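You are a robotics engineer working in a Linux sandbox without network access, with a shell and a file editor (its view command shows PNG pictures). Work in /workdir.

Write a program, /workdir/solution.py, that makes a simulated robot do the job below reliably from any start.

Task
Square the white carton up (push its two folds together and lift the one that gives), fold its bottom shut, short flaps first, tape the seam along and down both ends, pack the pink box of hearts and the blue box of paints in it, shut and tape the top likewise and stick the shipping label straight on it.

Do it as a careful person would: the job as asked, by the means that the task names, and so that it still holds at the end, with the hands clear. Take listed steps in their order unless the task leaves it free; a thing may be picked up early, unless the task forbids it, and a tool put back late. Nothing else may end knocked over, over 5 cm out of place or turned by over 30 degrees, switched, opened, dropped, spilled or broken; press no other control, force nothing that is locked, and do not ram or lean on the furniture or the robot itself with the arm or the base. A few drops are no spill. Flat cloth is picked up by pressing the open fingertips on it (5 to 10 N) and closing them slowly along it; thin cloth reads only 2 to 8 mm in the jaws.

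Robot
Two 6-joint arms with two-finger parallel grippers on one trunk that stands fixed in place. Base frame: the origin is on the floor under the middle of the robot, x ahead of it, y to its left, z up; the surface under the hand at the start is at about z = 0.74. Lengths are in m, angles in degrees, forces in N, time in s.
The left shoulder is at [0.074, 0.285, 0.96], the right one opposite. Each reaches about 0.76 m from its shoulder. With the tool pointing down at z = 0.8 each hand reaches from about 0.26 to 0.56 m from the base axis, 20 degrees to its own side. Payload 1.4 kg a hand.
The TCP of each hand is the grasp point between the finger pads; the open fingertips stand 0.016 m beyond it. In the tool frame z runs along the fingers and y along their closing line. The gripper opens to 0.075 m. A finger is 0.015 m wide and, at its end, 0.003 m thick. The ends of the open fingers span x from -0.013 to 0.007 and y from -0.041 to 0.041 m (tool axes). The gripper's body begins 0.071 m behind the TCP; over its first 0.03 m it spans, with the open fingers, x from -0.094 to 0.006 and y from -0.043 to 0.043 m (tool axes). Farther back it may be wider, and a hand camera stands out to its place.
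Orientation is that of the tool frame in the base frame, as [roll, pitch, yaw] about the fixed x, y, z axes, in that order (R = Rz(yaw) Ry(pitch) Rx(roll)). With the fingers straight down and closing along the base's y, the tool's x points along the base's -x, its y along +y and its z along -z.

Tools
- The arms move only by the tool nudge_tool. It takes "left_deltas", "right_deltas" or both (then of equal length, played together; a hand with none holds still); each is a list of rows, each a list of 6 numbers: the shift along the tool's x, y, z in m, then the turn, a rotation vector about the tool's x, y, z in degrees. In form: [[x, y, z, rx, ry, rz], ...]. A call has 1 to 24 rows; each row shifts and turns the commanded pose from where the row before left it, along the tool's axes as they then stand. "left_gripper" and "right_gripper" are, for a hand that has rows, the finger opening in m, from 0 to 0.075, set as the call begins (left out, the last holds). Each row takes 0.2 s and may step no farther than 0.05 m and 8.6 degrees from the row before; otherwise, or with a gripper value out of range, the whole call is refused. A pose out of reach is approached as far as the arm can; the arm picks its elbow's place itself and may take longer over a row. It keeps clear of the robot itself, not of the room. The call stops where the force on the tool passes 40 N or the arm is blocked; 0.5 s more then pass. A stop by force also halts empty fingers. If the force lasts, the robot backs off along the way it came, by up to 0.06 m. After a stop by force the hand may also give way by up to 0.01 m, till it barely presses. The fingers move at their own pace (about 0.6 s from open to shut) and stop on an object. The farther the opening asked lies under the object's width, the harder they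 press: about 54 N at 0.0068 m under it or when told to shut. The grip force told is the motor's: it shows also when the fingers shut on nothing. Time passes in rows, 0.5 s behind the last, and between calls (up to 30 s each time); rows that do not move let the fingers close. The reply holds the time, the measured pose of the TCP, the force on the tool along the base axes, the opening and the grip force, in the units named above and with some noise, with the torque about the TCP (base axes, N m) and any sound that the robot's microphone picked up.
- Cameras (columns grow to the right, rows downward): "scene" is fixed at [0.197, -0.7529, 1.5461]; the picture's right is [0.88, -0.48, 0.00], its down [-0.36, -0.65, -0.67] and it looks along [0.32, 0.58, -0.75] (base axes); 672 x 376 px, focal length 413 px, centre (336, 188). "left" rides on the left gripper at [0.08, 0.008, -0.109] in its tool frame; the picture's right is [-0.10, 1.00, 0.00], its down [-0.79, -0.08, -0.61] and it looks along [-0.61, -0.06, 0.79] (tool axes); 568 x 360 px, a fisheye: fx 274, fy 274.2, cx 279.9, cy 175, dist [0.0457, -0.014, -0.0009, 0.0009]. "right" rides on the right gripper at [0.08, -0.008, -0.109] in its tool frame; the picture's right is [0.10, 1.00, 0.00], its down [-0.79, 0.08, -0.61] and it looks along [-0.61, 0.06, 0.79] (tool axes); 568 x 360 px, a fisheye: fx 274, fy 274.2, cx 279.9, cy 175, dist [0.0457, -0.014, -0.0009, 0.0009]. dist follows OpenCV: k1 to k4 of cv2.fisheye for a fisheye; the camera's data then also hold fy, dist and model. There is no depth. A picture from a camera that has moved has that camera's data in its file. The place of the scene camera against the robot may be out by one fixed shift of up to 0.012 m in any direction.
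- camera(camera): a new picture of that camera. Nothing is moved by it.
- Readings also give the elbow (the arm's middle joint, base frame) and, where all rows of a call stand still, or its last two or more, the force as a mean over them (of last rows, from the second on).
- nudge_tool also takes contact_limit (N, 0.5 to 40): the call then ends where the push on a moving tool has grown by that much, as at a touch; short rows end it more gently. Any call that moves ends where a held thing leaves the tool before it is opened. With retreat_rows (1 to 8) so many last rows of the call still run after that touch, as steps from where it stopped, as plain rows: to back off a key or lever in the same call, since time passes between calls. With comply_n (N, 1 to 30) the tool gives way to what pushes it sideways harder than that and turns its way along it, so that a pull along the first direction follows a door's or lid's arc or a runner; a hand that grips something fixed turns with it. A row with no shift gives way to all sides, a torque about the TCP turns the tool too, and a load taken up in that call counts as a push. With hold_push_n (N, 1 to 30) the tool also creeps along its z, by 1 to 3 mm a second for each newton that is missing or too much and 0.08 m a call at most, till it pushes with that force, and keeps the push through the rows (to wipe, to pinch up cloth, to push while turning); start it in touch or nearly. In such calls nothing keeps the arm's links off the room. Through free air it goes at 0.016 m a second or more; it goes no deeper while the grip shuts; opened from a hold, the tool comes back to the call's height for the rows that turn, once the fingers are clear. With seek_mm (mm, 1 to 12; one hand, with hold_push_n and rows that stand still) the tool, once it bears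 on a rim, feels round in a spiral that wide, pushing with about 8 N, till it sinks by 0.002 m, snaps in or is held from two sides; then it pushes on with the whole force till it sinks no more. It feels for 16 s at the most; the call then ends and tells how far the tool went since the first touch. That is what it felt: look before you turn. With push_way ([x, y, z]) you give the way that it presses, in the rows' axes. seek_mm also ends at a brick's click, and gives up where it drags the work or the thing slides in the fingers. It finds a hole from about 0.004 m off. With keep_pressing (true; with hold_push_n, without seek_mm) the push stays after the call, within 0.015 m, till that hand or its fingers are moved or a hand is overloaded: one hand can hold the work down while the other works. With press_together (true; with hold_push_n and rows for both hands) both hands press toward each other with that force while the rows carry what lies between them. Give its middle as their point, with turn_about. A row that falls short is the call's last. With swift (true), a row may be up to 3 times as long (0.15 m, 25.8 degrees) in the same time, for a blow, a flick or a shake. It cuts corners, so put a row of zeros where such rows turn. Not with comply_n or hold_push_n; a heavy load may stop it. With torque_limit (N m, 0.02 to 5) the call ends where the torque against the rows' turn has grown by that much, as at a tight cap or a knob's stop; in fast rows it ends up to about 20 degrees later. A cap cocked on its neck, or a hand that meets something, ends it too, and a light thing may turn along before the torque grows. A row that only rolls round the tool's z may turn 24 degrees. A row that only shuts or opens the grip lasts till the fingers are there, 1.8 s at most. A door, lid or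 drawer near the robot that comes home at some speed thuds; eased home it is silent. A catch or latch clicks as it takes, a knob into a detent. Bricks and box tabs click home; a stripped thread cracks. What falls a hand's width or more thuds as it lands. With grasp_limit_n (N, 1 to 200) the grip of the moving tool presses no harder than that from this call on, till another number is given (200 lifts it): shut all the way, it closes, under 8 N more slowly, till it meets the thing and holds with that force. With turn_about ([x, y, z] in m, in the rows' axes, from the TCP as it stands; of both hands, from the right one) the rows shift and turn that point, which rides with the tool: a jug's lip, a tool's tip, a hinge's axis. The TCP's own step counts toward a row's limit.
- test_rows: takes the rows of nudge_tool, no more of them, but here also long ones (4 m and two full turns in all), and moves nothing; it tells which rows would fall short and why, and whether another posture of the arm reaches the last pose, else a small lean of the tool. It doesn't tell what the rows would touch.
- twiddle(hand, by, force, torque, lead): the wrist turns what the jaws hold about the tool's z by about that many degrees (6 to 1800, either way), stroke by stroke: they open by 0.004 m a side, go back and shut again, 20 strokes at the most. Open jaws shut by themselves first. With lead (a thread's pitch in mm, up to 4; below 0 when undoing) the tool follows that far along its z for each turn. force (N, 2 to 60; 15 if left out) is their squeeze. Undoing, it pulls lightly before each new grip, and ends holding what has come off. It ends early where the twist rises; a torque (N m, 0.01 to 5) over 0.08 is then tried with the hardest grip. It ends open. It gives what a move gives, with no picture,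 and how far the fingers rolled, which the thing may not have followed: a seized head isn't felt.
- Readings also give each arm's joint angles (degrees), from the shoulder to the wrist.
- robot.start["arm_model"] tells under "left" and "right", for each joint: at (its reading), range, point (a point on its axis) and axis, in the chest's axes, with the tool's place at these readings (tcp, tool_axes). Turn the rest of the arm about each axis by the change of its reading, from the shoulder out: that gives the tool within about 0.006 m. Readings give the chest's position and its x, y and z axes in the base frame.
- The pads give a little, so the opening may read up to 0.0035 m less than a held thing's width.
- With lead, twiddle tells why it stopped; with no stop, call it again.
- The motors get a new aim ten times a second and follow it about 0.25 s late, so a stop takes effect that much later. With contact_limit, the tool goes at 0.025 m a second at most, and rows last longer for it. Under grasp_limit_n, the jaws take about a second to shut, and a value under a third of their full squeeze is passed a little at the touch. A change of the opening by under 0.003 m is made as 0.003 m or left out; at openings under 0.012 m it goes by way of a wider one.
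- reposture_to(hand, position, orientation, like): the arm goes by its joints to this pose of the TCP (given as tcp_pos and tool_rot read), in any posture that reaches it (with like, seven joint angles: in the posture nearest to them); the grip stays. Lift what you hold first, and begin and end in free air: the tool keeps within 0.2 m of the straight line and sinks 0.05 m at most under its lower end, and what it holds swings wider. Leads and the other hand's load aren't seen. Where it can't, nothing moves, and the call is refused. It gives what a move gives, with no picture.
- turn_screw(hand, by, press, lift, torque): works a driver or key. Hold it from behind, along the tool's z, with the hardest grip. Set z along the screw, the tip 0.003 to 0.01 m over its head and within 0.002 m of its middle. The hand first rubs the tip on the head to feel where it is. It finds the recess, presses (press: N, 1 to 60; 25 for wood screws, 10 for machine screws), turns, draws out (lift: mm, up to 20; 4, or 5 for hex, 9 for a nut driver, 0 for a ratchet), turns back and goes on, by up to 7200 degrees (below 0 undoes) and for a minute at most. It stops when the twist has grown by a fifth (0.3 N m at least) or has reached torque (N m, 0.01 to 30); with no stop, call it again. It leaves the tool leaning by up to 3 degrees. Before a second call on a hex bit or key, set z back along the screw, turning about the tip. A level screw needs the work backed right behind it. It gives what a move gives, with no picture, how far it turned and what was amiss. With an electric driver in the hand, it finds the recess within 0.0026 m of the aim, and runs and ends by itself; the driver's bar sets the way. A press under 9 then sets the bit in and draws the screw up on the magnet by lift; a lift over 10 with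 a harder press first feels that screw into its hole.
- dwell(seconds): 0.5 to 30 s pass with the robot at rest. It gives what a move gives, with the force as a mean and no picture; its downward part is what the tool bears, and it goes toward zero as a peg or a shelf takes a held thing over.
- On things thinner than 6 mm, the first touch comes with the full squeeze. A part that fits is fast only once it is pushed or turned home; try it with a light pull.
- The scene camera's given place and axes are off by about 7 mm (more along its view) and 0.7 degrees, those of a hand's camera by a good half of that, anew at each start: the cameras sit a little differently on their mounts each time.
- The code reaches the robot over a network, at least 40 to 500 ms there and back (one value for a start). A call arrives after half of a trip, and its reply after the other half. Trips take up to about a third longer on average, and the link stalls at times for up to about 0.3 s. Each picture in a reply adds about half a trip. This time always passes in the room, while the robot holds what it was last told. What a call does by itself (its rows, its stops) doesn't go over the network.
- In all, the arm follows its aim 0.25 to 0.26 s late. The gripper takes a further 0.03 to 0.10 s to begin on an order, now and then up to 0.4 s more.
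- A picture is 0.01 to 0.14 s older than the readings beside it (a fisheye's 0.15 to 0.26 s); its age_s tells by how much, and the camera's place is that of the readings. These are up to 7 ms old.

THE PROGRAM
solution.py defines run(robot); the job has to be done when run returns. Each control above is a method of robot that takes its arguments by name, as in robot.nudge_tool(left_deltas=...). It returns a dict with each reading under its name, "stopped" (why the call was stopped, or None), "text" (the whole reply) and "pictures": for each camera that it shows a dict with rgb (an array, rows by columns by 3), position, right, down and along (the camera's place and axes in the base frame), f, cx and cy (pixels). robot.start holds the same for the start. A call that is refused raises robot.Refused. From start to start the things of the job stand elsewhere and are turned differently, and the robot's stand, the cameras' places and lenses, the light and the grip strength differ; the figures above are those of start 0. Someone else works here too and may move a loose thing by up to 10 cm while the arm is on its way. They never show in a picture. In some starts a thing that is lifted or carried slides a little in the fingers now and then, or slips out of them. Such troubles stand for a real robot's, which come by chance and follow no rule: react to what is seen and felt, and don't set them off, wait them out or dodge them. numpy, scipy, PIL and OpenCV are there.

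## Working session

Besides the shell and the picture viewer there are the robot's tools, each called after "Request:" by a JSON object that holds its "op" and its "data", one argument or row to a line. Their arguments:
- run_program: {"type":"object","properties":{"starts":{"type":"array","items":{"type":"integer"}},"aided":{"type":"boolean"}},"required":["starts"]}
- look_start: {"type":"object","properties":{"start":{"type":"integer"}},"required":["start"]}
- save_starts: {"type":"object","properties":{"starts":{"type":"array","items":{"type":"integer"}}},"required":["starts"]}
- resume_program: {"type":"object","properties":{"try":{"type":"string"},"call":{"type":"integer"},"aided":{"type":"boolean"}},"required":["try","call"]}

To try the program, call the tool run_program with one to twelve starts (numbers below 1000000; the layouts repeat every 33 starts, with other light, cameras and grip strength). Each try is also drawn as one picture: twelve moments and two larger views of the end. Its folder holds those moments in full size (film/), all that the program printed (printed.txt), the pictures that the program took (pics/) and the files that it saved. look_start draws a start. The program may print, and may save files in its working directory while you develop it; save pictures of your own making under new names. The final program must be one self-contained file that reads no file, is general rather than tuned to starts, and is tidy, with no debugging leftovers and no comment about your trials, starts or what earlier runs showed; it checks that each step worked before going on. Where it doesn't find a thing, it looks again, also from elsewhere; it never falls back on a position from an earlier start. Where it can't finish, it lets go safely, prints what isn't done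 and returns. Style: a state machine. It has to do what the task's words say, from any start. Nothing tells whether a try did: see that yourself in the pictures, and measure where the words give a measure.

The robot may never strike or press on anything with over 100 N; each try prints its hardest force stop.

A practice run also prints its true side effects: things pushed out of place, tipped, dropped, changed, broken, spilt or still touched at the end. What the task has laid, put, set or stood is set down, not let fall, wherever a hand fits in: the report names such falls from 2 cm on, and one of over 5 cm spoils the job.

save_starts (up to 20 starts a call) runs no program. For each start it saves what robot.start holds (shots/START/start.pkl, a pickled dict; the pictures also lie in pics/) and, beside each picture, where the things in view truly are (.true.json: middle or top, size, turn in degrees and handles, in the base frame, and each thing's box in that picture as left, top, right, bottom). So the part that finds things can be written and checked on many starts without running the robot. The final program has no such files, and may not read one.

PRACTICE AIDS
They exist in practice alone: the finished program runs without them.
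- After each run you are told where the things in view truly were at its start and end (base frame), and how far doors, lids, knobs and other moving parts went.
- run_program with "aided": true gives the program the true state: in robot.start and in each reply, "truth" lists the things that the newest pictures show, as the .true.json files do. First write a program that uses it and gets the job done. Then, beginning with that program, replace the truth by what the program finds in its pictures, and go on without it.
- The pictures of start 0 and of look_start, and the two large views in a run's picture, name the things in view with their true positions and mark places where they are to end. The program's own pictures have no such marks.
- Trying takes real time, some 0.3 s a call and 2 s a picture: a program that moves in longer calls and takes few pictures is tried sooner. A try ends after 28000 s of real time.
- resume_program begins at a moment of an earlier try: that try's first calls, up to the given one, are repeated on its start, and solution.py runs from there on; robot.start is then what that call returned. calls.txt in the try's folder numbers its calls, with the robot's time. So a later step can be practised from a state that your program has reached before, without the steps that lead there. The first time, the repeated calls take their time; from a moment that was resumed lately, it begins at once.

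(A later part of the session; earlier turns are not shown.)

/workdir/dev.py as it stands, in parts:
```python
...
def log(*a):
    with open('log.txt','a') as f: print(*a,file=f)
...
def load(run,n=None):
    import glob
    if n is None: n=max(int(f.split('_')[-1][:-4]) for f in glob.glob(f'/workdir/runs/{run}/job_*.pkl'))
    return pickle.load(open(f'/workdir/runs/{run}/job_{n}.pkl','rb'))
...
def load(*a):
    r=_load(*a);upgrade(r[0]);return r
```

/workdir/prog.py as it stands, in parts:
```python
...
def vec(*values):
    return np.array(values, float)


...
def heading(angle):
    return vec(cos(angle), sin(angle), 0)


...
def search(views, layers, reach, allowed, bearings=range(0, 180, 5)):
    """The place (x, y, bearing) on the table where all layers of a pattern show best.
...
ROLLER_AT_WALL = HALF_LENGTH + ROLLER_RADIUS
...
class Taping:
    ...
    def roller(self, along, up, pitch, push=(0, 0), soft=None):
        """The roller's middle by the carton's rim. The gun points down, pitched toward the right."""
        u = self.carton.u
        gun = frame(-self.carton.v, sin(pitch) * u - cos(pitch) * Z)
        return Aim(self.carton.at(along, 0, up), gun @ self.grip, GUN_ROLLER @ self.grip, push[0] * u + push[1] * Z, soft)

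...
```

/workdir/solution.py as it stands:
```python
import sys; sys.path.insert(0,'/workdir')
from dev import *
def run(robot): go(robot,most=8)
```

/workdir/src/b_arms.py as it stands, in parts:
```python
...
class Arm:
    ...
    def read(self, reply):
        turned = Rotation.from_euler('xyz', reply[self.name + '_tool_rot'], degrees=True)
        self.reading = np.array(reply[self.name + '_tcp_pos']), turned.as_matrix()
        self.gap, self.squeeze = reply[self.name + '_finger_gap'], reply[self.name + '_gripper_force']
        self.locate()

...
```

View /workdir/v/a.png

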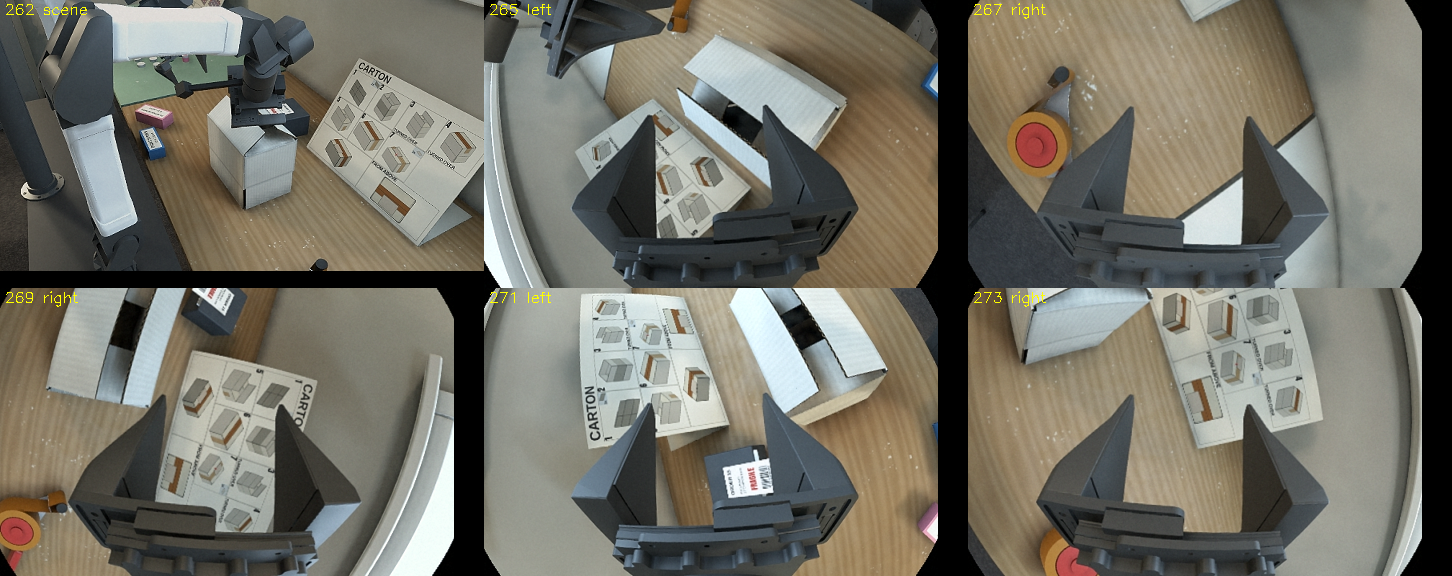

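```bash
cd /workdir && n=$(grep -n "SETBACK" runs/106_start78/log.txt | head -1 | cut -d: -f1); sed -n "$((n-12)),$((n+14))p" runs/106_start78/log.txt | grep -v "fit " | cut -c1-260; grep -n "==\|!!" runs/106_start78/log.txt | tail -22 | cut -c1-160; cat t50.py
```

```text
#335 688s <genexpr>/roll:2492 r e[-1 0 7] 0d F[0 -1 0] R6 g22 H[48 -20 -8][-44 -1 8] BW=90 Bb=90 Fb=90 Lb=90 Rb=90 Bt=2 |378 -65 861 y-86 t90
#336 690s down_left_wall/roll:2492 r e[0 0 5] 0d F[0 -4 0] R5 g22 H[48 -20 -10][-44 -2 7] BW=90 Bb=90 Fb=90 Lb=90 Rb=90 Bt=2 |378 -65 861 y-86 t90 >> ['heard: rip']
#337 691s down_left_wall/roll:2492 r e[0 0 -1] 1d F[0 -6 0] R4 g22 H[48 -20 -10][-44 -2 6] BW=90 Bb=90 Fb=90 Lb=90 Rb=90 Bt=2 |378 -65 861 y-86 t90 >> ['heard: rip']
#338 693s down_left_wall/roll:2492 r e[-1 0 4] 1d F[0 -6 -1] R5 g22 H[48 -20 -10][-44 -2 6] BW=90 Bb=90 Fb=90 Lb=90 Rb=90 |378 -65 861 y-86 t90
#339 694s down_left_wall/roll:2492 r e[-1 -1 -2] 1d F[0 -6 0] R3 g22 H[49 -20 -10][-44 -2 6] G44/35/42/35 BW=90 Bb=90 Fb=90 Lb=90 Rb=90 |378 -66 861 y-87 t90 >> ['heard: rip']
#340 696s down_left_wall/roll:2492 r e[-1 -1 2] 0d F[0 -6 -1] R9 g22 H[49 -19 -10][-44 -1 6] BW=90 Bb=90 Fb=90 Lb=90 Rb=90 |378 -66 861 y-87 t90
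#341 698s down_left_wall/roll:2492 r e[-1 0 -1] 0d F[0 -1 0] R4 g22 H[48 -18 -9][-44 0 6] BW=90 Bb=90 Fb=90 Lb=90 Rb=90 |378 -66 861 y-87 t90
#342 699s lay/down_left_wall:2536 l e[5 -2 4] 1d F[0 0 0] R2 g0 BW=90 Bb=90 Fb=90 Lb=90 Rb=90 |376 -65 861 y-88 t90
#343 706s lay/down_left_wall:2537 l e[-1 -3 0] 1d F[0 0 0] R2 g0 BW=90 Bb=90 Fb=90 Lb=90 Rb=90 |376 -65 861 y-88 t90
#344 709s lay/cut:2543 r e[1 -2 -4] 0d F[-1 0 1] R6 g22 L41/3 H[48 -17 -9][-45 1 7] BW=90 Bb=90 Fb=90 Lb=90 Rb=90 |375 -72 861 y-87 t90
#345 711s lay/cut:2546 r e[0 -5 -9] 1d F[-1 0 1] R6 g22 L51/3 H[49 -18 -7][-43 0 7] BW=90 Bb=90 Fb=90 Lb=90 Rb=90 |375 -72 861 y-87 t90
#346 712s lay/cut:2546 r e[12 11 33] 6d F[0 0 -5] R2 g0 q[63 29 78 -39 145 -40] c[64 28 79 -38 144 -41] T[-1 -1 -2] H[420 28 -60][473 -50 -46] Lb=90 |371 -272 861 y-88 t90 >> ['heard: snap, thud', 'stopped in row 6 (right hand): the held thing left the tool; t
!! SETBACK Slipped the gun slipped out of the hand [('tape', 2833), ('lay', 2553), ('cut', 2546), ('move', 543), ('after_stop', 562)]
== #346 712s recover
#347 714s recover/draw_back:592 l e[0 0 -1] 0d F[0 0 0] R1 g24 r e[-1 0 1] 0d F[0 0 0] R1 g24 Lb=90 |371 -272 861 y-88 t90
#349 722s recover:2936 l e[-2 1 -1] 0d F[0 0 0] R3 g24 r e[2 1 1] 0d F[0 0 0] R3 g24 BW=90 Bb=90 Fb=90 Lb=90 Rb=90 |371 -272 861 y-88 t90
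#350 pic scene recover/take_stock:1487
#351 726s take_stock/look_again:1577 l e[0 -1 1] 1d F[0 0 1] R4 g75 BW=90 Bb=90 Fb=90 Lb=90 Rb=90 |371 -272 861 y-88 t90
#352 pic left take_stock/look_again:1578
#353 732s take_stock/look_again:1577 r e[-1 -2 -3] 1d F[0 0 1] R4 g75 BW=90 Bb=90 Fb=90 Lb=90 Rb=90 |371 -272 861 y-88 t90
#354 pic right take_stock/look_again:1578
330:== #269 536s take_gun
353:== #287 574s take_gun
374:== #305 608s tape
414:!! SETBACK Slipped the gun slipped out of the hand [('tape', 2833), ('lay', 2553), ('cut', 2546), ('move', 543), ('after_stop', 562)]
415:== #346 712s recover
530:!! SETBACK Setback the carton is not as expected [('recover', 2937), ('take_stock', 1491), ('measure', 1646)]
531:== #363 775s recover
647:!! SETBACK Setback the carton is not as expected [('recover', 2937), ('take_stock', 1491), ('measure', 1646)]
648:== #380 840s recover
764:!! SETBACK Setback the carton is not as expected [('recover', 2937), ('take_stock', 1491), ('measure', 1646)]
765:== #397 907s recover
881:!! SETBACK Setback the carton is not as expected [('recover', 2937), ('take_stock', 1491), ('measure', 1646)]
882:== #414 975s recover
998:!! SETBACK Setback the carton is not as expected [('recover', 2937), ('take_stock', 1491), ('measure', 1646)]
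999:== #432 1046s give_up
1000:== #432 1046s recover
1092:!! SETBACK Setback the gun was not found [('recover', 2937), ('take_stock', 1493), ('find_fallen_gun', 1510)]
1093:== #461 1154s recover
1121:== #479 1201s fetch_gun
1128:!! SETBACK Setback the gun is not seen under the hand [('fetch_gun', 2829), ('carry_out', 2045)]
1129:== #486 1228s recover
1173:!! SETBACK Setback the gun was not found [('recover', 2937), ('take_stock', 1493), ('find_fallen_gun', 1510)]
from dev import *
import time,sys,re,glob
def cases(run):
    L=open(f'runs/{run}/log.txt').read().split('\n');out=[];n0=None
    for l in L:
        m=re.match(r'== #(\d+) \S+ (\S+)',l)
        if m:
            if n0 is not None and red: out.append((n0,int(m[1]),list(pics)))
            n0=int(m[1]) if m[2]=='recover' else None;red=False;pics=[]
        elif 'pic' in l and 'find_fallen_gun' in l: pics.append(int(l.split()[0][1:]));red=True
    return out
def test(run,a,b,pics,most=5):
    V=[v for v in views(run) if v.n in pics];V=[V[2],V[1],V[0]]+V[3:most]
    t=[v.truth['red tape gun'] for v in V if 'red tape gun' in v.truth][-1];g=vec(*t['centre'])
    sc=load(run,b)[0].scene;c=sc.carton
    def err(s):
        p,R=gun_pose(s);return s[3:].round().astype(int),'c',((p+R@vec(0.057,0.016,0)-g)*1e3).round().astype(int),'h',((p-0.037*R[:,0]-t['handles'][0])*1e3).round().astype(int)
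    for i in range(4,len(V)+1):
        t0=time.time();W=V[:i];s=sc.guess_fallen_gun(W)
        f=refit_fallen_gun([v.behind(c.shape(c.state),gun_pose(s)[0]) for v in W],s)
        print(run[4:],a,''.join(v.camera[0] for v in W),s[3:].round().astype(int),'true',t['yaw'],t['tilt'],g,'refit %.2f'%f.support,*err(f.state),(f.doubt[:2]*1e3).round(1),flush=True)
        if f.support>0.6: break
if __name__=='__main__':
    for run in sys.argv[1:]:
        seen=set()
        for a,b,p in cases(run):
            V=[v for v in views(run) if v.n in p];t=[v.truth['red tape gun'] for v in V if 'red tape gun' in v.truth]
            if not t or len(V)<4: continue
            k=tuple(np.round(t[-1]['centre'],2))
            if k not in seen: seen.add(k);test(run,a,b,p)
```

View /workdir/runs/106_start78/film.png

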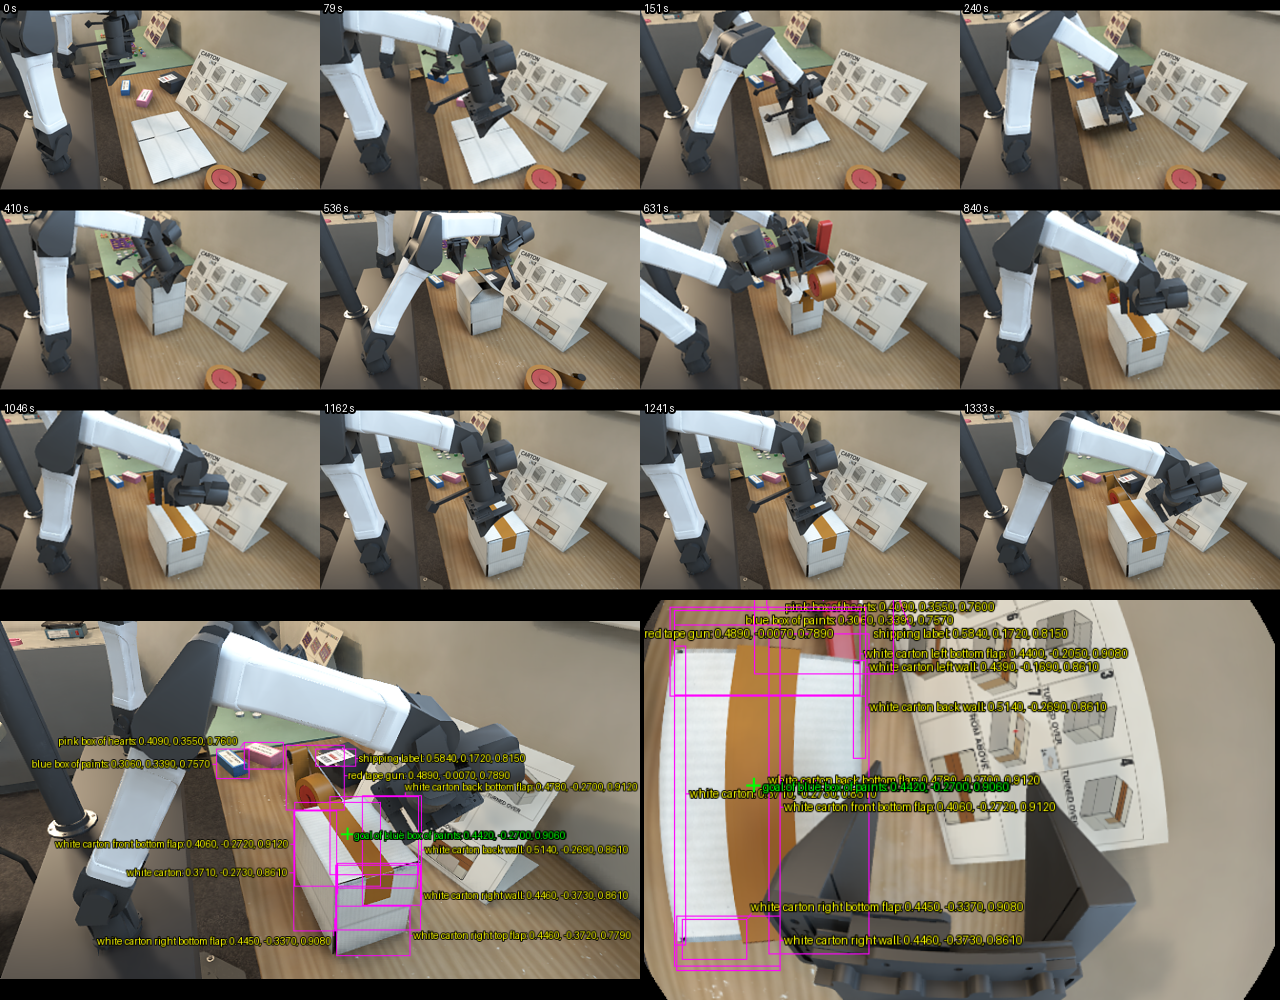

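```bash
cd /workdir && python3 t53.py 106_start74; grep -n "==\|!!" runs/106_start74/log.txt | tail -32 | cut -c1-150 | cut -d: -f2- | tr '\n' ' '; echo; grep "up_right_wall\|<genexpr>/roll" runs/106_start74/log.txt | cut -c1-215 | sed 's/BW=[0-9]* //; s/[LR]b=90 //g' | sed -n '13,60p'
```

```text
== #434 918s close_carton == #434 918s press_long_flaps == #445 942s close_carton == #445 942s take_gun == #463 980s tape == #514 1107s check_tape == #525 1132s close_carton == #525 1132s take_gun == #543 1168s tape !! SETBACK Slipped the gun slipped out of the hand [('tape', 2833), ('lay', 2551), ('up_right_wall', 2498), ('travel', 681), ('move', 543), ('afte == #545 1180s recover == #561 1217s fetch_gun !! SETBACK Setback the gun is not seen under the hand [('fetch_gun', 2829), ('carry_out', 2045)] == #566 1237s recover == #581 1274s fetch_gun == #589 1301s recover == #604 1333s fetch_gun == #620 1376s recover == #635 1413s fetch_gun == #655 1454s recover == #663 1471s check_tape == #673 1489s close_carton == #673 1489s take_gun == #692 1528s tape == #744 1659s check_tape == #749 1672s peel_label == #771 1727s lay_label == #789 1772s smooth_label == #805 1802s check_label == #807 1805s put_gun_back == #825 1834s put_gun_back == #825 1834s finish 
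#266 541s <genexpr>/roll:2492 r e[0 -3 9] 1d F[0 0 0] R5 g22 H[43 -18 -21][-49 0 -2] G45/38/32/31 Bb=90 Fb=90 Bt=2 |365 -57 861 y-83 t90
#267 542s <genexpr>/roll:2492 r e[0 -2 8] 1d F[0 -1 0] R3 g22 H[43 -17 -21][-48 0 -1] G46/43/33/34 Bb=90 Fb=90 Bt=2 |364 -57 861 y-83 t90
#268 544s <genexpr>/roll:2492 r e[0 -2 5] 1d F[0 0 0] R2 g22 H[42 -18 -21][-50 0 -1] G47/45/32/32 Bb=90 Fb=90 Bt=2 |364 -57 861 y-83 t90
#465 992s lay/up_right_wall:2498 r e[-3 -2 -3] 0d F[2 1 -2] R6 g22 L47/6 H[51 -11 2][-43 6 -1] Bt=90 Ft=90 Lt=90 Rt=90 |515 -65 792 y-85 t90
#466 995s up_right_wall/roll:2492 r e[-10 -1 -10] 2d F[2 1 -2] R2 g22 H[51 -12 2][-42 6 -2] Bt=90 Ft=90 Lt=90 Rt=90 |515 -65 792 y-85 t90
#467 996s up_right_wall/roll:2492 r e[4 -5 2] 1d F[6 3 -6] R6 g22 L59/6 H[51 -11 2][-42 5 -2] Bt=90 Ft=90 Lt=90 Rt=90 |515 -65 792 y-85 t90
#468 998s up_right_wall/roll:2492 r e[8 1 10] 2d F[4 2 -4] R7 g22 L51/4 H[51 -11 3][-42 6 -2] Bt=90 Ft=90 Lt=90 Rt=90 |515 -65 792 y-85 t90
#469 1000s up_right_wall/roll:2492 r e[4 -5 5] 1d F[6 9 -6] R9 g22 L61/7 H[51 -12 2][-42 6 -2] Bt=90 Ft=90 Lt=90 Rt=90 |515 -65 792 y-85 t90
#470 1002s up_right_wall/roll:2492 r e[2 -5 2] 1d F[2 7 -3] R9 g22 L64/8 H[51 -12 3][-42 5 -2] Bt=90 Ft=90 Lt=90 Rt=90 |515 -65 792 y-85 t90
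#471 1003s up_right_wall/roll:2492 r e[2 -5 2] 1d F[1 7 -3] R9 g22 L64/8 H[52 -11 3][-42 6 -2] Bt=90 Ft=90 Lt=90 Rt=90 |515 -65 792 y-85 t90
#472 1005s up_right_wall/roll:2492 r e[0 1 1] 0d F[-1 2 0] R8 g22 L57/4 H[51 -12 2][-42 6 -1] Bt=90 Ft=90 Lt=90 Rt=90 |515 -65 792 y-85 t90
#473 1007s <genexpr>/roll:2492 r e[4 7 11] 3d F[2 1 -3] R7 g22 L58/4 H[50 -10 3][-43 8 -2] Bt=90 Ft=90 Lt=90 Rt=90 |515 -65 792 y-85 t90
#474 1009s up_right_wall/roll:2492 r e[-6 5 -6] 2d F[-1 0 0] R6 g22 L44/4 H[51 -11 2][-42 7 -2] Bt=90 Ft=90 Lt=90 Rt=90 |515 -65 792 y-85 t90
#475 1011s up_right_wall/roll:2492 r e[1 0 -1] 1d F[-1 -1 -8] R7 g22 L58/6 H[54 -13 0][-40 5 -2] Bt=90 Ft=90 Lt=90 Rt=90 |515 -65 792 y-85 t90 >> ['heard: rip']
#476 1013s up_right_wall/roll:2492 r e[6 1 1] 1d F[-3 0 -9] R7 g22 L65/10 H[55 -14 0][-38 4 -2] Bt=90 Ft=90 Lt=90 Rt=90 |515 -65 792 y-85 t90
#493 1062s <genexpr>/roll:2492 r e[0 1 6] 0d F[0 -1 0] R7 g22 H[49 -17 -4][-45 0 -8] Bt=90 Ft=90 Lt=90 Rt=90 |515 -65 792 y-85 t90
#545 1180s lay/up_right_wall:2498 r e[25 -1 33] 14d F[3 2 -6] R1 g0 L49/12 q[-14 1 153 -65 80 27] c[-10 -2 157 -75 76 15] T[0 1 -1] H[159 -145 67][138 -226 110] Bt=90 Ft=90 Lt=90 Rt=90 |514 -72 792 y-85 
!! SETBACK Slipped the gun slipped out of the hand [('tape', 2833), ('lay', 2551), ('up_right_wall', 2498), ('travel', 681), ('move', 543), ('after_stop', 562)]
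#694 1540s lay/up_right_wall:2498 r e[1 1 0] 0d F[-2 -1 2] R5 g22 L43/6 H[47 -12 -6][-47 6 -7] Bt=90 Ft=90 Lt=90 Rt=90 |513 -71 792 y-84 t90
#695 1542s up_right_wall/roll:2492 r e[-4 1 -4] 1d F[1 0 0] R2 g22 H[46 -12 -5][-47 6 -6] Bt=90 Ft=90 Lt=90 Rt=90 |513 -71 792 y-84 t90
#696 1544s up_right_wall/roll:2492 r e[2 1 3] 0d F[-2 -1 2] R6 g22 L43/7 H[46 -12 -6][-46 6 -7] Bt=90 Ft=90 Lt=90 Rt=90 |513 -71 792 y-84 t90
#697 1545s up_right_wall/roll:2492 r e[5 0 4] 1d F[-2 -1 2] R7 g22 L43/5 H[46 -12 -6][-47 7 -7] Bt=90 Ft=90 Lt=90 Rt=90 |513 -71 792 y-84 t90
#698 1547s up_right_wall/roll:2492 r e[3 -4 2] 1d F[2 6 -2] R9 g22 L57/7 H[47 -12 -7][-47 6 -7] Bt=90 Ft=90 Lt=90 Rt=90 |513 -71 792 y-84 t90 >> ['heard: rip']
#699 1549s up_right_wall/roll:2492 r e[3 -4 1] 1d F[-2 5 1] R9 g22 L58/8 H[47 -12 -7][-46 6 -7] Bt=90 Ft=90 Lt=90 Rt=90 |513 -71 792 y-84 t90 >> ['heard: rip']
#700 1551s up_right_wall/roll:2492 r e[3 -4 0] 1d F[-3 4 1] R9 g22 L60/8 H[47 -11 -6][-47 6 -7] Bt=90 Ft=90 Lt=90 Rt=90 |513 -71 792 y-84 t90 >> ['heard: rip']
#701 1552s up_right_wall/roll:2492 r e[2 8 10] 2d F[-2 0 0] R7 g22 L46/4 H[47 -11 -6][-47 7 -7] Bt=90 Ft=90 Lt=90 Rt=90 |513 -71 792 y-84 t90
#702 1554s <genexpr>/roll:2492 r e[7 0 11] 2d F[-2 -1 1] R6 g22 L54/4 H[45 -9 -6][-47 8 -7] Bt=90 Ft=90 Lt=90 Rt=90 |513 -71 792 y-84 t90
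#703 1556s up_right_wall/roll:2492 r e[-5 4 -4] 2d F[0 1 -1] R6 g22 H[47 -11 -6][-47 7 -7] Bt=89 Ft=90 Lt=90 Rt=90 |513 -72 792 y-84 t90
#704 1558s up_right_wall/roll:2492 r e[0 -1 -4] 1d F[-2 -1 -7] R7 g22 L56/6 H[50 -13 -8][-44 6 -7] Bt=90 Ft=90 Lt=90 Rt=90 |513 -72 792 y-84 t90 >> ['heard: rip']
#705 1560s up_right_wall/roll:2492 r e[2 7 -3] 1d F[-5 -2 -6] R6 g22 L66/9 H[51 -12 -9][-43 5 -8] Bt=90 Ft=90 Lt=90 Rt=90 |513 -72 792 y-84 t90 >> ['heard: rip']
#722 1611s <genexpr>/roll:2492 r e[-2 -3 8] 1d F[0 -1 1] R7 g22 H[46 -17 -11][-47 0 -11] Bt=90 Ft=90 Lt=90 Rt=90 |513 -71 792 y-84 t90
#723 1613s <genexpr>/roll:2492 r e[-1 -3 4] 1d F[0 0 0] R9 g22 H[47 -18 -12][-47 0 -12] Bt=90 Ft=90 Lt=90 Rt=90 |513 -71 792 y-84 t90
```

View /workdir/v/a.png

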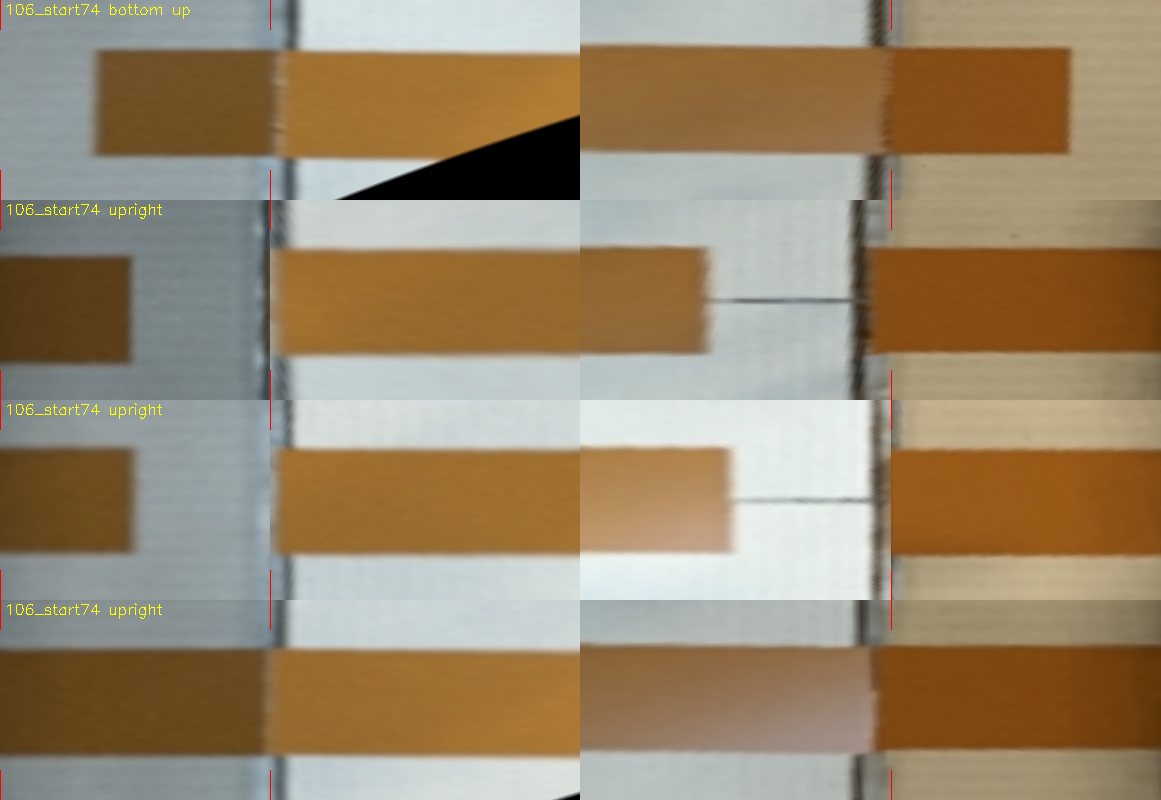

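```bash
cd /workdir && grep "leeway" runs/106_start74/log.txt; ./lg 476 505 106_start74 | grep -v "fit " | cut -c1-200 | sed 's/BW=[0-9]* //; s/[LRBF][bt]=90 //g'; for r in runs/106_*; do echo $r $(grep -B1 "== .* take_gun" $r/log.txt | grep leeway | awk '{print $2,$4,$6";"}'); done
```

```text
   leeway 1.95 slant 12 pitch 78 hold [-0.046  0.009  0.003] [ 0.45 -0.24 -0.86]
   leeway 2.26 slant 1 pitch 78 hold [-0.04  -0.019  0.003] [ 0.36 -0.37 -0.86]
   leeway 2.41 slant 1 pitch 80 hold [-0.045 -0.001  0.003] [ 0.34 -0.37 -0.87]
   leeway 2.37 slant 0 pitch 80 hold [-0.043  0.002  0.003] [ 0.34 -0.39 -0.86]
#476 roll:2492 r e[6 1 1] 1d F[-3 0 -9] R7 g22 L65/10 H[55 -14 0][-38 4 -2] |515 -65 792 y-85 t90
#477 along_seam:2513 l e[0 1 -3] 1d F[0 0 1] R4 g44 |515 -65 792 y-85 t90
#479 along_seam:2514 l e[2 -2 2] 0d F[1 1 -1] R3 g0 |515 -65 792 y-85 t90
#480 roll:2492 r e[-1 5 2] 1d F[-1 0 -10] R7 g22 L61/10 H[55 -13 -1][-39 3 -2] |515 -65 792 y-85 t90 >> ['heard: rip']
#481 roll:2492 r e[1 4 3] 1d F[0 1 -11] R8 g22 L48/8 H[54 -14 -1][-39 3 -3] |515 -65 792 y-85 t90 >> ['heard: rip']
#482 roll:2492 r e[-1 -5 4] 1d F[0 1 -11] R6 g22 H[53 -14 -1][-40 3 -3] |515 -65 792 y-85 t90 >> ['heard: rip,rip']
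#483 roll:2492 r e[1 -4 5] 1d F[0 1 -10] R8 g22 H[52 -15 -1][-41 1 -4] |515 -65 792 y-85 t90
#484 roll:2492 r e[1 4 5] 1d F[0 0 -7] R6 g22 H[51 -15 -1][-43 1 -4] |515 -65 792 y-85 t90
#485 roll:2492 r e[2 3 4] 1d F[0 0 -6] R6 g22 H[51 -17 -1][-43 0 -4] |515 -65 792 y-85 t90
#486 down_left_wall:2520 l e[0 0 -1] 0d F[0 0 0] R3 g0 |515 -65 792 y-85 t90
#487 down_left_wall:2521 l e[2 0 0] 0d F[0 0 0] R2 g0 G36/38/33/36 |515 -65 792 y-85 t90
#488 down_left_wall:2522 l e[-1 2 2] 1d F[1 -1 -6] R11 g0 L47/3 G33/36/25/28 |515 -65 792 y-85 t90
#489 down_left_wall:2523 l e[2 0 3] 0d F[0 1 -11] R10 g0 L79/8 G34/37/26/30 |515 -65 792 y-85 t90
#490 roll:2492 r e[1 -2 -1] 0d F[0 0 -4] R7 g22 H[51 -17 -2][-42 0 -5] G37/39/28/29 |515 -65 792 y-85 t90
#491 roll:2492 r e[-1 -2 -1] 0d F[0 0 -4] R7 g22 H[51 -17 -1][-43 0 -4] G39/40/29/29 |515 -65 792 y-85 t90
#492 roll:2492 r e[-1 4 -7] 2d F[0 -1 -3] R6 g22 H[49 -16 -3][-44 1 -7] G39/38/29/29 |515 -65 792 y-85 t90
#493 roll:2492 r e[0 1 6] 0d F[0 -1 0] R7 g22 H[49 -17 -4][-45 0 -8] |515 -65 792 y-85 t90
#494 roll:2492 r e[2 1 -1] 1d F[0 -4 -1] R6 g22 H[49 -18 -4][-45 0 -8] |515 -65 792 y-85 t90 >> ['heard: snap,rip']
#495 roll:2492 r e[2 1 3] 1d F[0 -6 -1] R2 g22 H[49 -18 -5][-44 0 -8] |515 -65 792 y-85 t90
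#496 roll:2492 r e[1 1 1] 1d F[0 -6 -1] R3 g22 H[49 -18 -5][-44 0 -8] |515 -65 792 y-85 t90 >> ['heard: rip']
#497 roll:2492 r e[-1 1 1] 0d F[0 -6 -1] R3 g22 H[49 -19 -5][-44 0 -9] |515 -65 792 y-85 t90 >> ['heard: snap,rip']
#498 roll:2492 r e[0 -1 -3] 1d F[0 -6 -1] R4 g22 H[50 -18 -5][-44 -1 -8] |515 -67 792 y-86 t90
#499 roll:2492 r e[-7 -1 9] 2d F[1 -1 -1] R7 g22 H[50 -16 -5][-43 0 -8] |515 -67 792 y-86 t90
#500 down_left_wall:2536 l e[-1 0 -4] 1d F[0 0 1] R2 g0 |515 -67 792 y-86 t90
#501 down_left_wall:2537 l e[3 2 4] 1d F[0 0 -1] R3 g0 |515 -67 792 y-86 t90
#502 cut:2543 r e[-2 -3 -4] 1d F[0 0 -1] R7 g22 H[51 -12 -3][-42 5 -7] |515 -72 792 y-86 t90
#503 cut:2546 r e[-1 -2 -3] 1d F[0 0 -2] R6 g22 L46/3 H[52 -12 -3][-42 6 -6] |515 -72 792 y-86 t90
#504 cut:2546 r e[0 1 1] 1d F[0 0 -1] R6 g22 L43/3 H[51 -11 -4][-42 6 -6] |515 -72 792 y-86 t90 >> ['heard: snap']
runs/106_start66 1.34 1 81; 0.86 -6 83;
runs/106_start67 2.55 7 85;
runs/106_start69 2.55 7 80; 2.45 -0 83;
runs/106_start70 2.62 8 81; 2.41 9 83; 2.35 10 84; 1.93 -4 76;
runs/106_start71 2.92 10 79; 1.14 -2 76;
runs/106_start72 1.97 5 84; 1.73 -5 77; 1.75 -4 79;
runs/106_start73 2.81 9 82; 2.22 1 76;
runs/106_start74 1.95 12 78; 2.26 1 78; 2.41 1 80; 2.37 0 80;
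runs/106_start75 2.44 8 85; 1.97 1 76;
runs/106_start76 2.83 12 84; 2.11 2 76;
runs/106_start77 2.03 12 80; 2.49 2 76;
runs/106_start78 3.07 10 83;
```

```bash
cd /workdir && cat > t54.py <<'E'
"true lateral offset of the roller from the seam, from the logs"
from dev import *
import re,glob
def nums(s): return vec(*map(float,re.findall(r'-?\d+',s)))
for run in sys.argv[1:]:
    L=open(f'runs/{run}/log.txt').read().split('\n');T=None
    for l in L:
        m=re.match(r'== #(\d+) \S+ (\S+)',l)
        if m:
            if T and out: print(run[4:],n,T.carton.stance[:2],'slant %.0f'%T.slant,*out)
            T=None
            if m[2]=='tape': n=int(m[1]);T=load(run,n)[0].taping;out=[];k={'up':0,'al':0}
        m=re.search(r' (up|al)\w+/roll:\d+ r e\[(.*?)\].* H\[(.*?)\]\[(.*?)\].*\|(\S+ \S+ \S+) y(\S+)',l)
        if T and m:
            i=k[m[1]];k[m[1]]+=1
            pose={('up',3):(ROLLER_AT_WALL,-0.05,-15),('up',5):(ROLLER_AT_WALL,-0.014,-15),('up',9):(0.06,0.015,-12),('al',1):(-0.005,0.015,5),('al',3):(-0.06,0.015,40),('al',5):(-0.086,0.015,T.pitch)}.get((m[1],i))
            if pose:
                a=T.roller(*pose);p=a.tcp+nums(m[2])/1e3;c,h=(p+a.R@nums(m[j])/1e3 for j in (3,4));v=heading(float(m[6])+90);mid=nums(m[5])/1e3-0.072*v*np.sign((nums(m[5])/1e3-T.carton.rim)@v)
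                lc,lh=(c-mid)@v,(h-mid)@v;out.append('%4.0f/%3.0f'%((lh+(lc-lh)*2.44)*1e3,lh*1e3))
E
python3 t54.py $(ls runs | grep "^106\|^103")
```

```text
start50 391 bo slant 10    2/ -4    2/ -2   -2/  0   -2/ -0   -1/ -2   -1/ -0
start50 637 up slant 2   14/  6    9/  3    3/ -0    2/  1    4/  2    3/  3
start52 273 bo slant 10   -3/-10   -3/-10   -3/ -4   -1/  0    2/  6    2/ 11
start52 522 up slant 1   12/  6    2/ -2   -2/ -3    3/  1    2/  2    2/  3
start56 269 bo slant 12   -0/ -5   -0/ -7    1/ -0    1/  0    1/  3    1/  5
start56 508 up slant 3    3/ -1   -1/ -5   -9/ -6   -7/ -4   -6/  2   -2/  8
start58 274 bo slant 9   13/ -8   14/ -9
start58 330 bo slant 11    7/  1    7/  1
start58 426 bo slant 12    6/ -2    1/ -2
start58 494 bo slant 12    0/ -8   -1/ -8   -5/ -5   -2/  3    1/  4    2/  8
start59 265 bo slant 9    5/ -1    2/ -4   -0/ -1    2/  2    2/  5    3/  8
start60 270 bo slant 5    5/-15    6/-14    3/ -9    6/ -6    7/ -2   10/  3
start60 379 bo slant 4    2/ -3    4/ -2   -2/ -2   -3/ -3   -0/ -2    1/ -1
start60 617 up slant -0    4/ -1   -2/ -2   -1/  0   -7/  1   -0/  4    1/  7
start61 270 bo slant 12    5/  0    4/ -1    1/  2    5/  3    6/  7    4/ 10
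start61 570 up slant 2    7/  3    8/  2    4/  2    2/ -1    1/ -4   -1/ -5
start62 246 bo slant 10   -7/-12   -5/-12   -6/ -8   -5/ -6   -1/  1   -1/  5
start62 471 up slant 2    8/  1    2/ -6   -4/ -7   -1/ -3    2/  2    2/  6
start63 541 bo slant 11    7/  2    6/  3    3/  6    3/  6    3/  7    6/ 10
start63 773 up slant 1   16/  0   10/ -3    9/  0    7/ -1   13/  4   12/  1
start64 291 bo slant 11    5/  1    2/  1    6/  5    2/  4    3/  5    5/  5
start64 516 up slant 3   13/  8    4/  0   -5/ -2    4/  7    2/  7    6/ 12
start64 596 up slant 2    7/  4    6/  1   -3/ -2    1/  3    2/  4    2/  9
start65 256 bo slant 6    3/ -0    6/  1   -0/  4    1/  3    2/  5    2/  6
start65 554 up slant -8    5/  2    7/  6    6/  7    6/  8    7/ 10    6/ 10
start66 299 bo slant 1   -4/ -8   -3/ -7   -6/-11   -3/ -5   -3/  0   -2/  4
start66 543 up slant -6   13/ -3   13/ -3    8/ -3   12/  1   12/  3   14/  5
start69 289 bo slant 7    1/ -2   -1/ -4    2/  4    0/  1    1/  4    4/  8
start69 516 up slant -0    9/  7    6/  4    8/  9    3/  7    3/  6    5/  9
start70 348 bo slant 10   -2/-10   -4/ -8   -4/ -8   -3/ -6   -1/ -4   -2/ -3
start70 576 up slant -4    2/ -4   -1/ -7   -1/ -4    2/  1   -1/  2    2/  6
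start71 246 bo slant 10   -2/ -7   -2/ -7    2/  2    0/  2    3/  7    6/ 11
start71 595 up slant -2    7/  1    3/ -1    4/  3    2/  1    1/  0    3/  1
start72 299 bo slant 5    1/ -4    1/ -4   -4/ -5   -6/ -2   -1/  3    3/  9
start72 670 up slant -4    7/  4    7/  4    2/ -1   -1/ -2   -2/  1    1/  1
start73 358 bo slant 9   -2/ -9   -4/ -7   -0/  1   -2/ -2    2/  5    2/  8
start73 589 up slant 1    9/  8    7/  5    2/  4    0/  3    0/  4    1/  6
start74 236 bo slant 12   -4/ -6   -3/ -7   -5/ -1   -5/ -2   -5/  0   -2/  1
start74 463 up slant 1   19/  3   19/  1   18/  7   14/  4   16/  7   19/ 12
start74 692 up slant 0    3/  2    6/  2    1/  2    1/  4    1/  3    2/  5
start75 298 bo slant 8   -2/ -8    2/ -6   -3/ -3   -4/ -2    1/ -1   -2/ -0
start75 530 up slant 1    5/ -3    5/ -3   -8/ -9  -10/ -9  -12/ -8  -10/ -5
start76 231 bo slant 12   -3/ -7   -2/ -9   -4/ -3   -3/ -0    2/  5    1/  6
start76 457 up slant 2   17/ 11    6/ -1    3/  2   -1/  1    2/  4    4/  4
start77 232 bo slant 12    1/ -3    2/ -2    0/  2    1/  1    2/  1    4/  4
start77 461 up slant 2    0/ -5   -2/ -7   -4/ -4    0/ -0   -2/  3    3/  6
start78 305 bo slant 10  -10/-13   -6/-14   -4/ -6   -6/ -4   -3/  1    1/  4
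```

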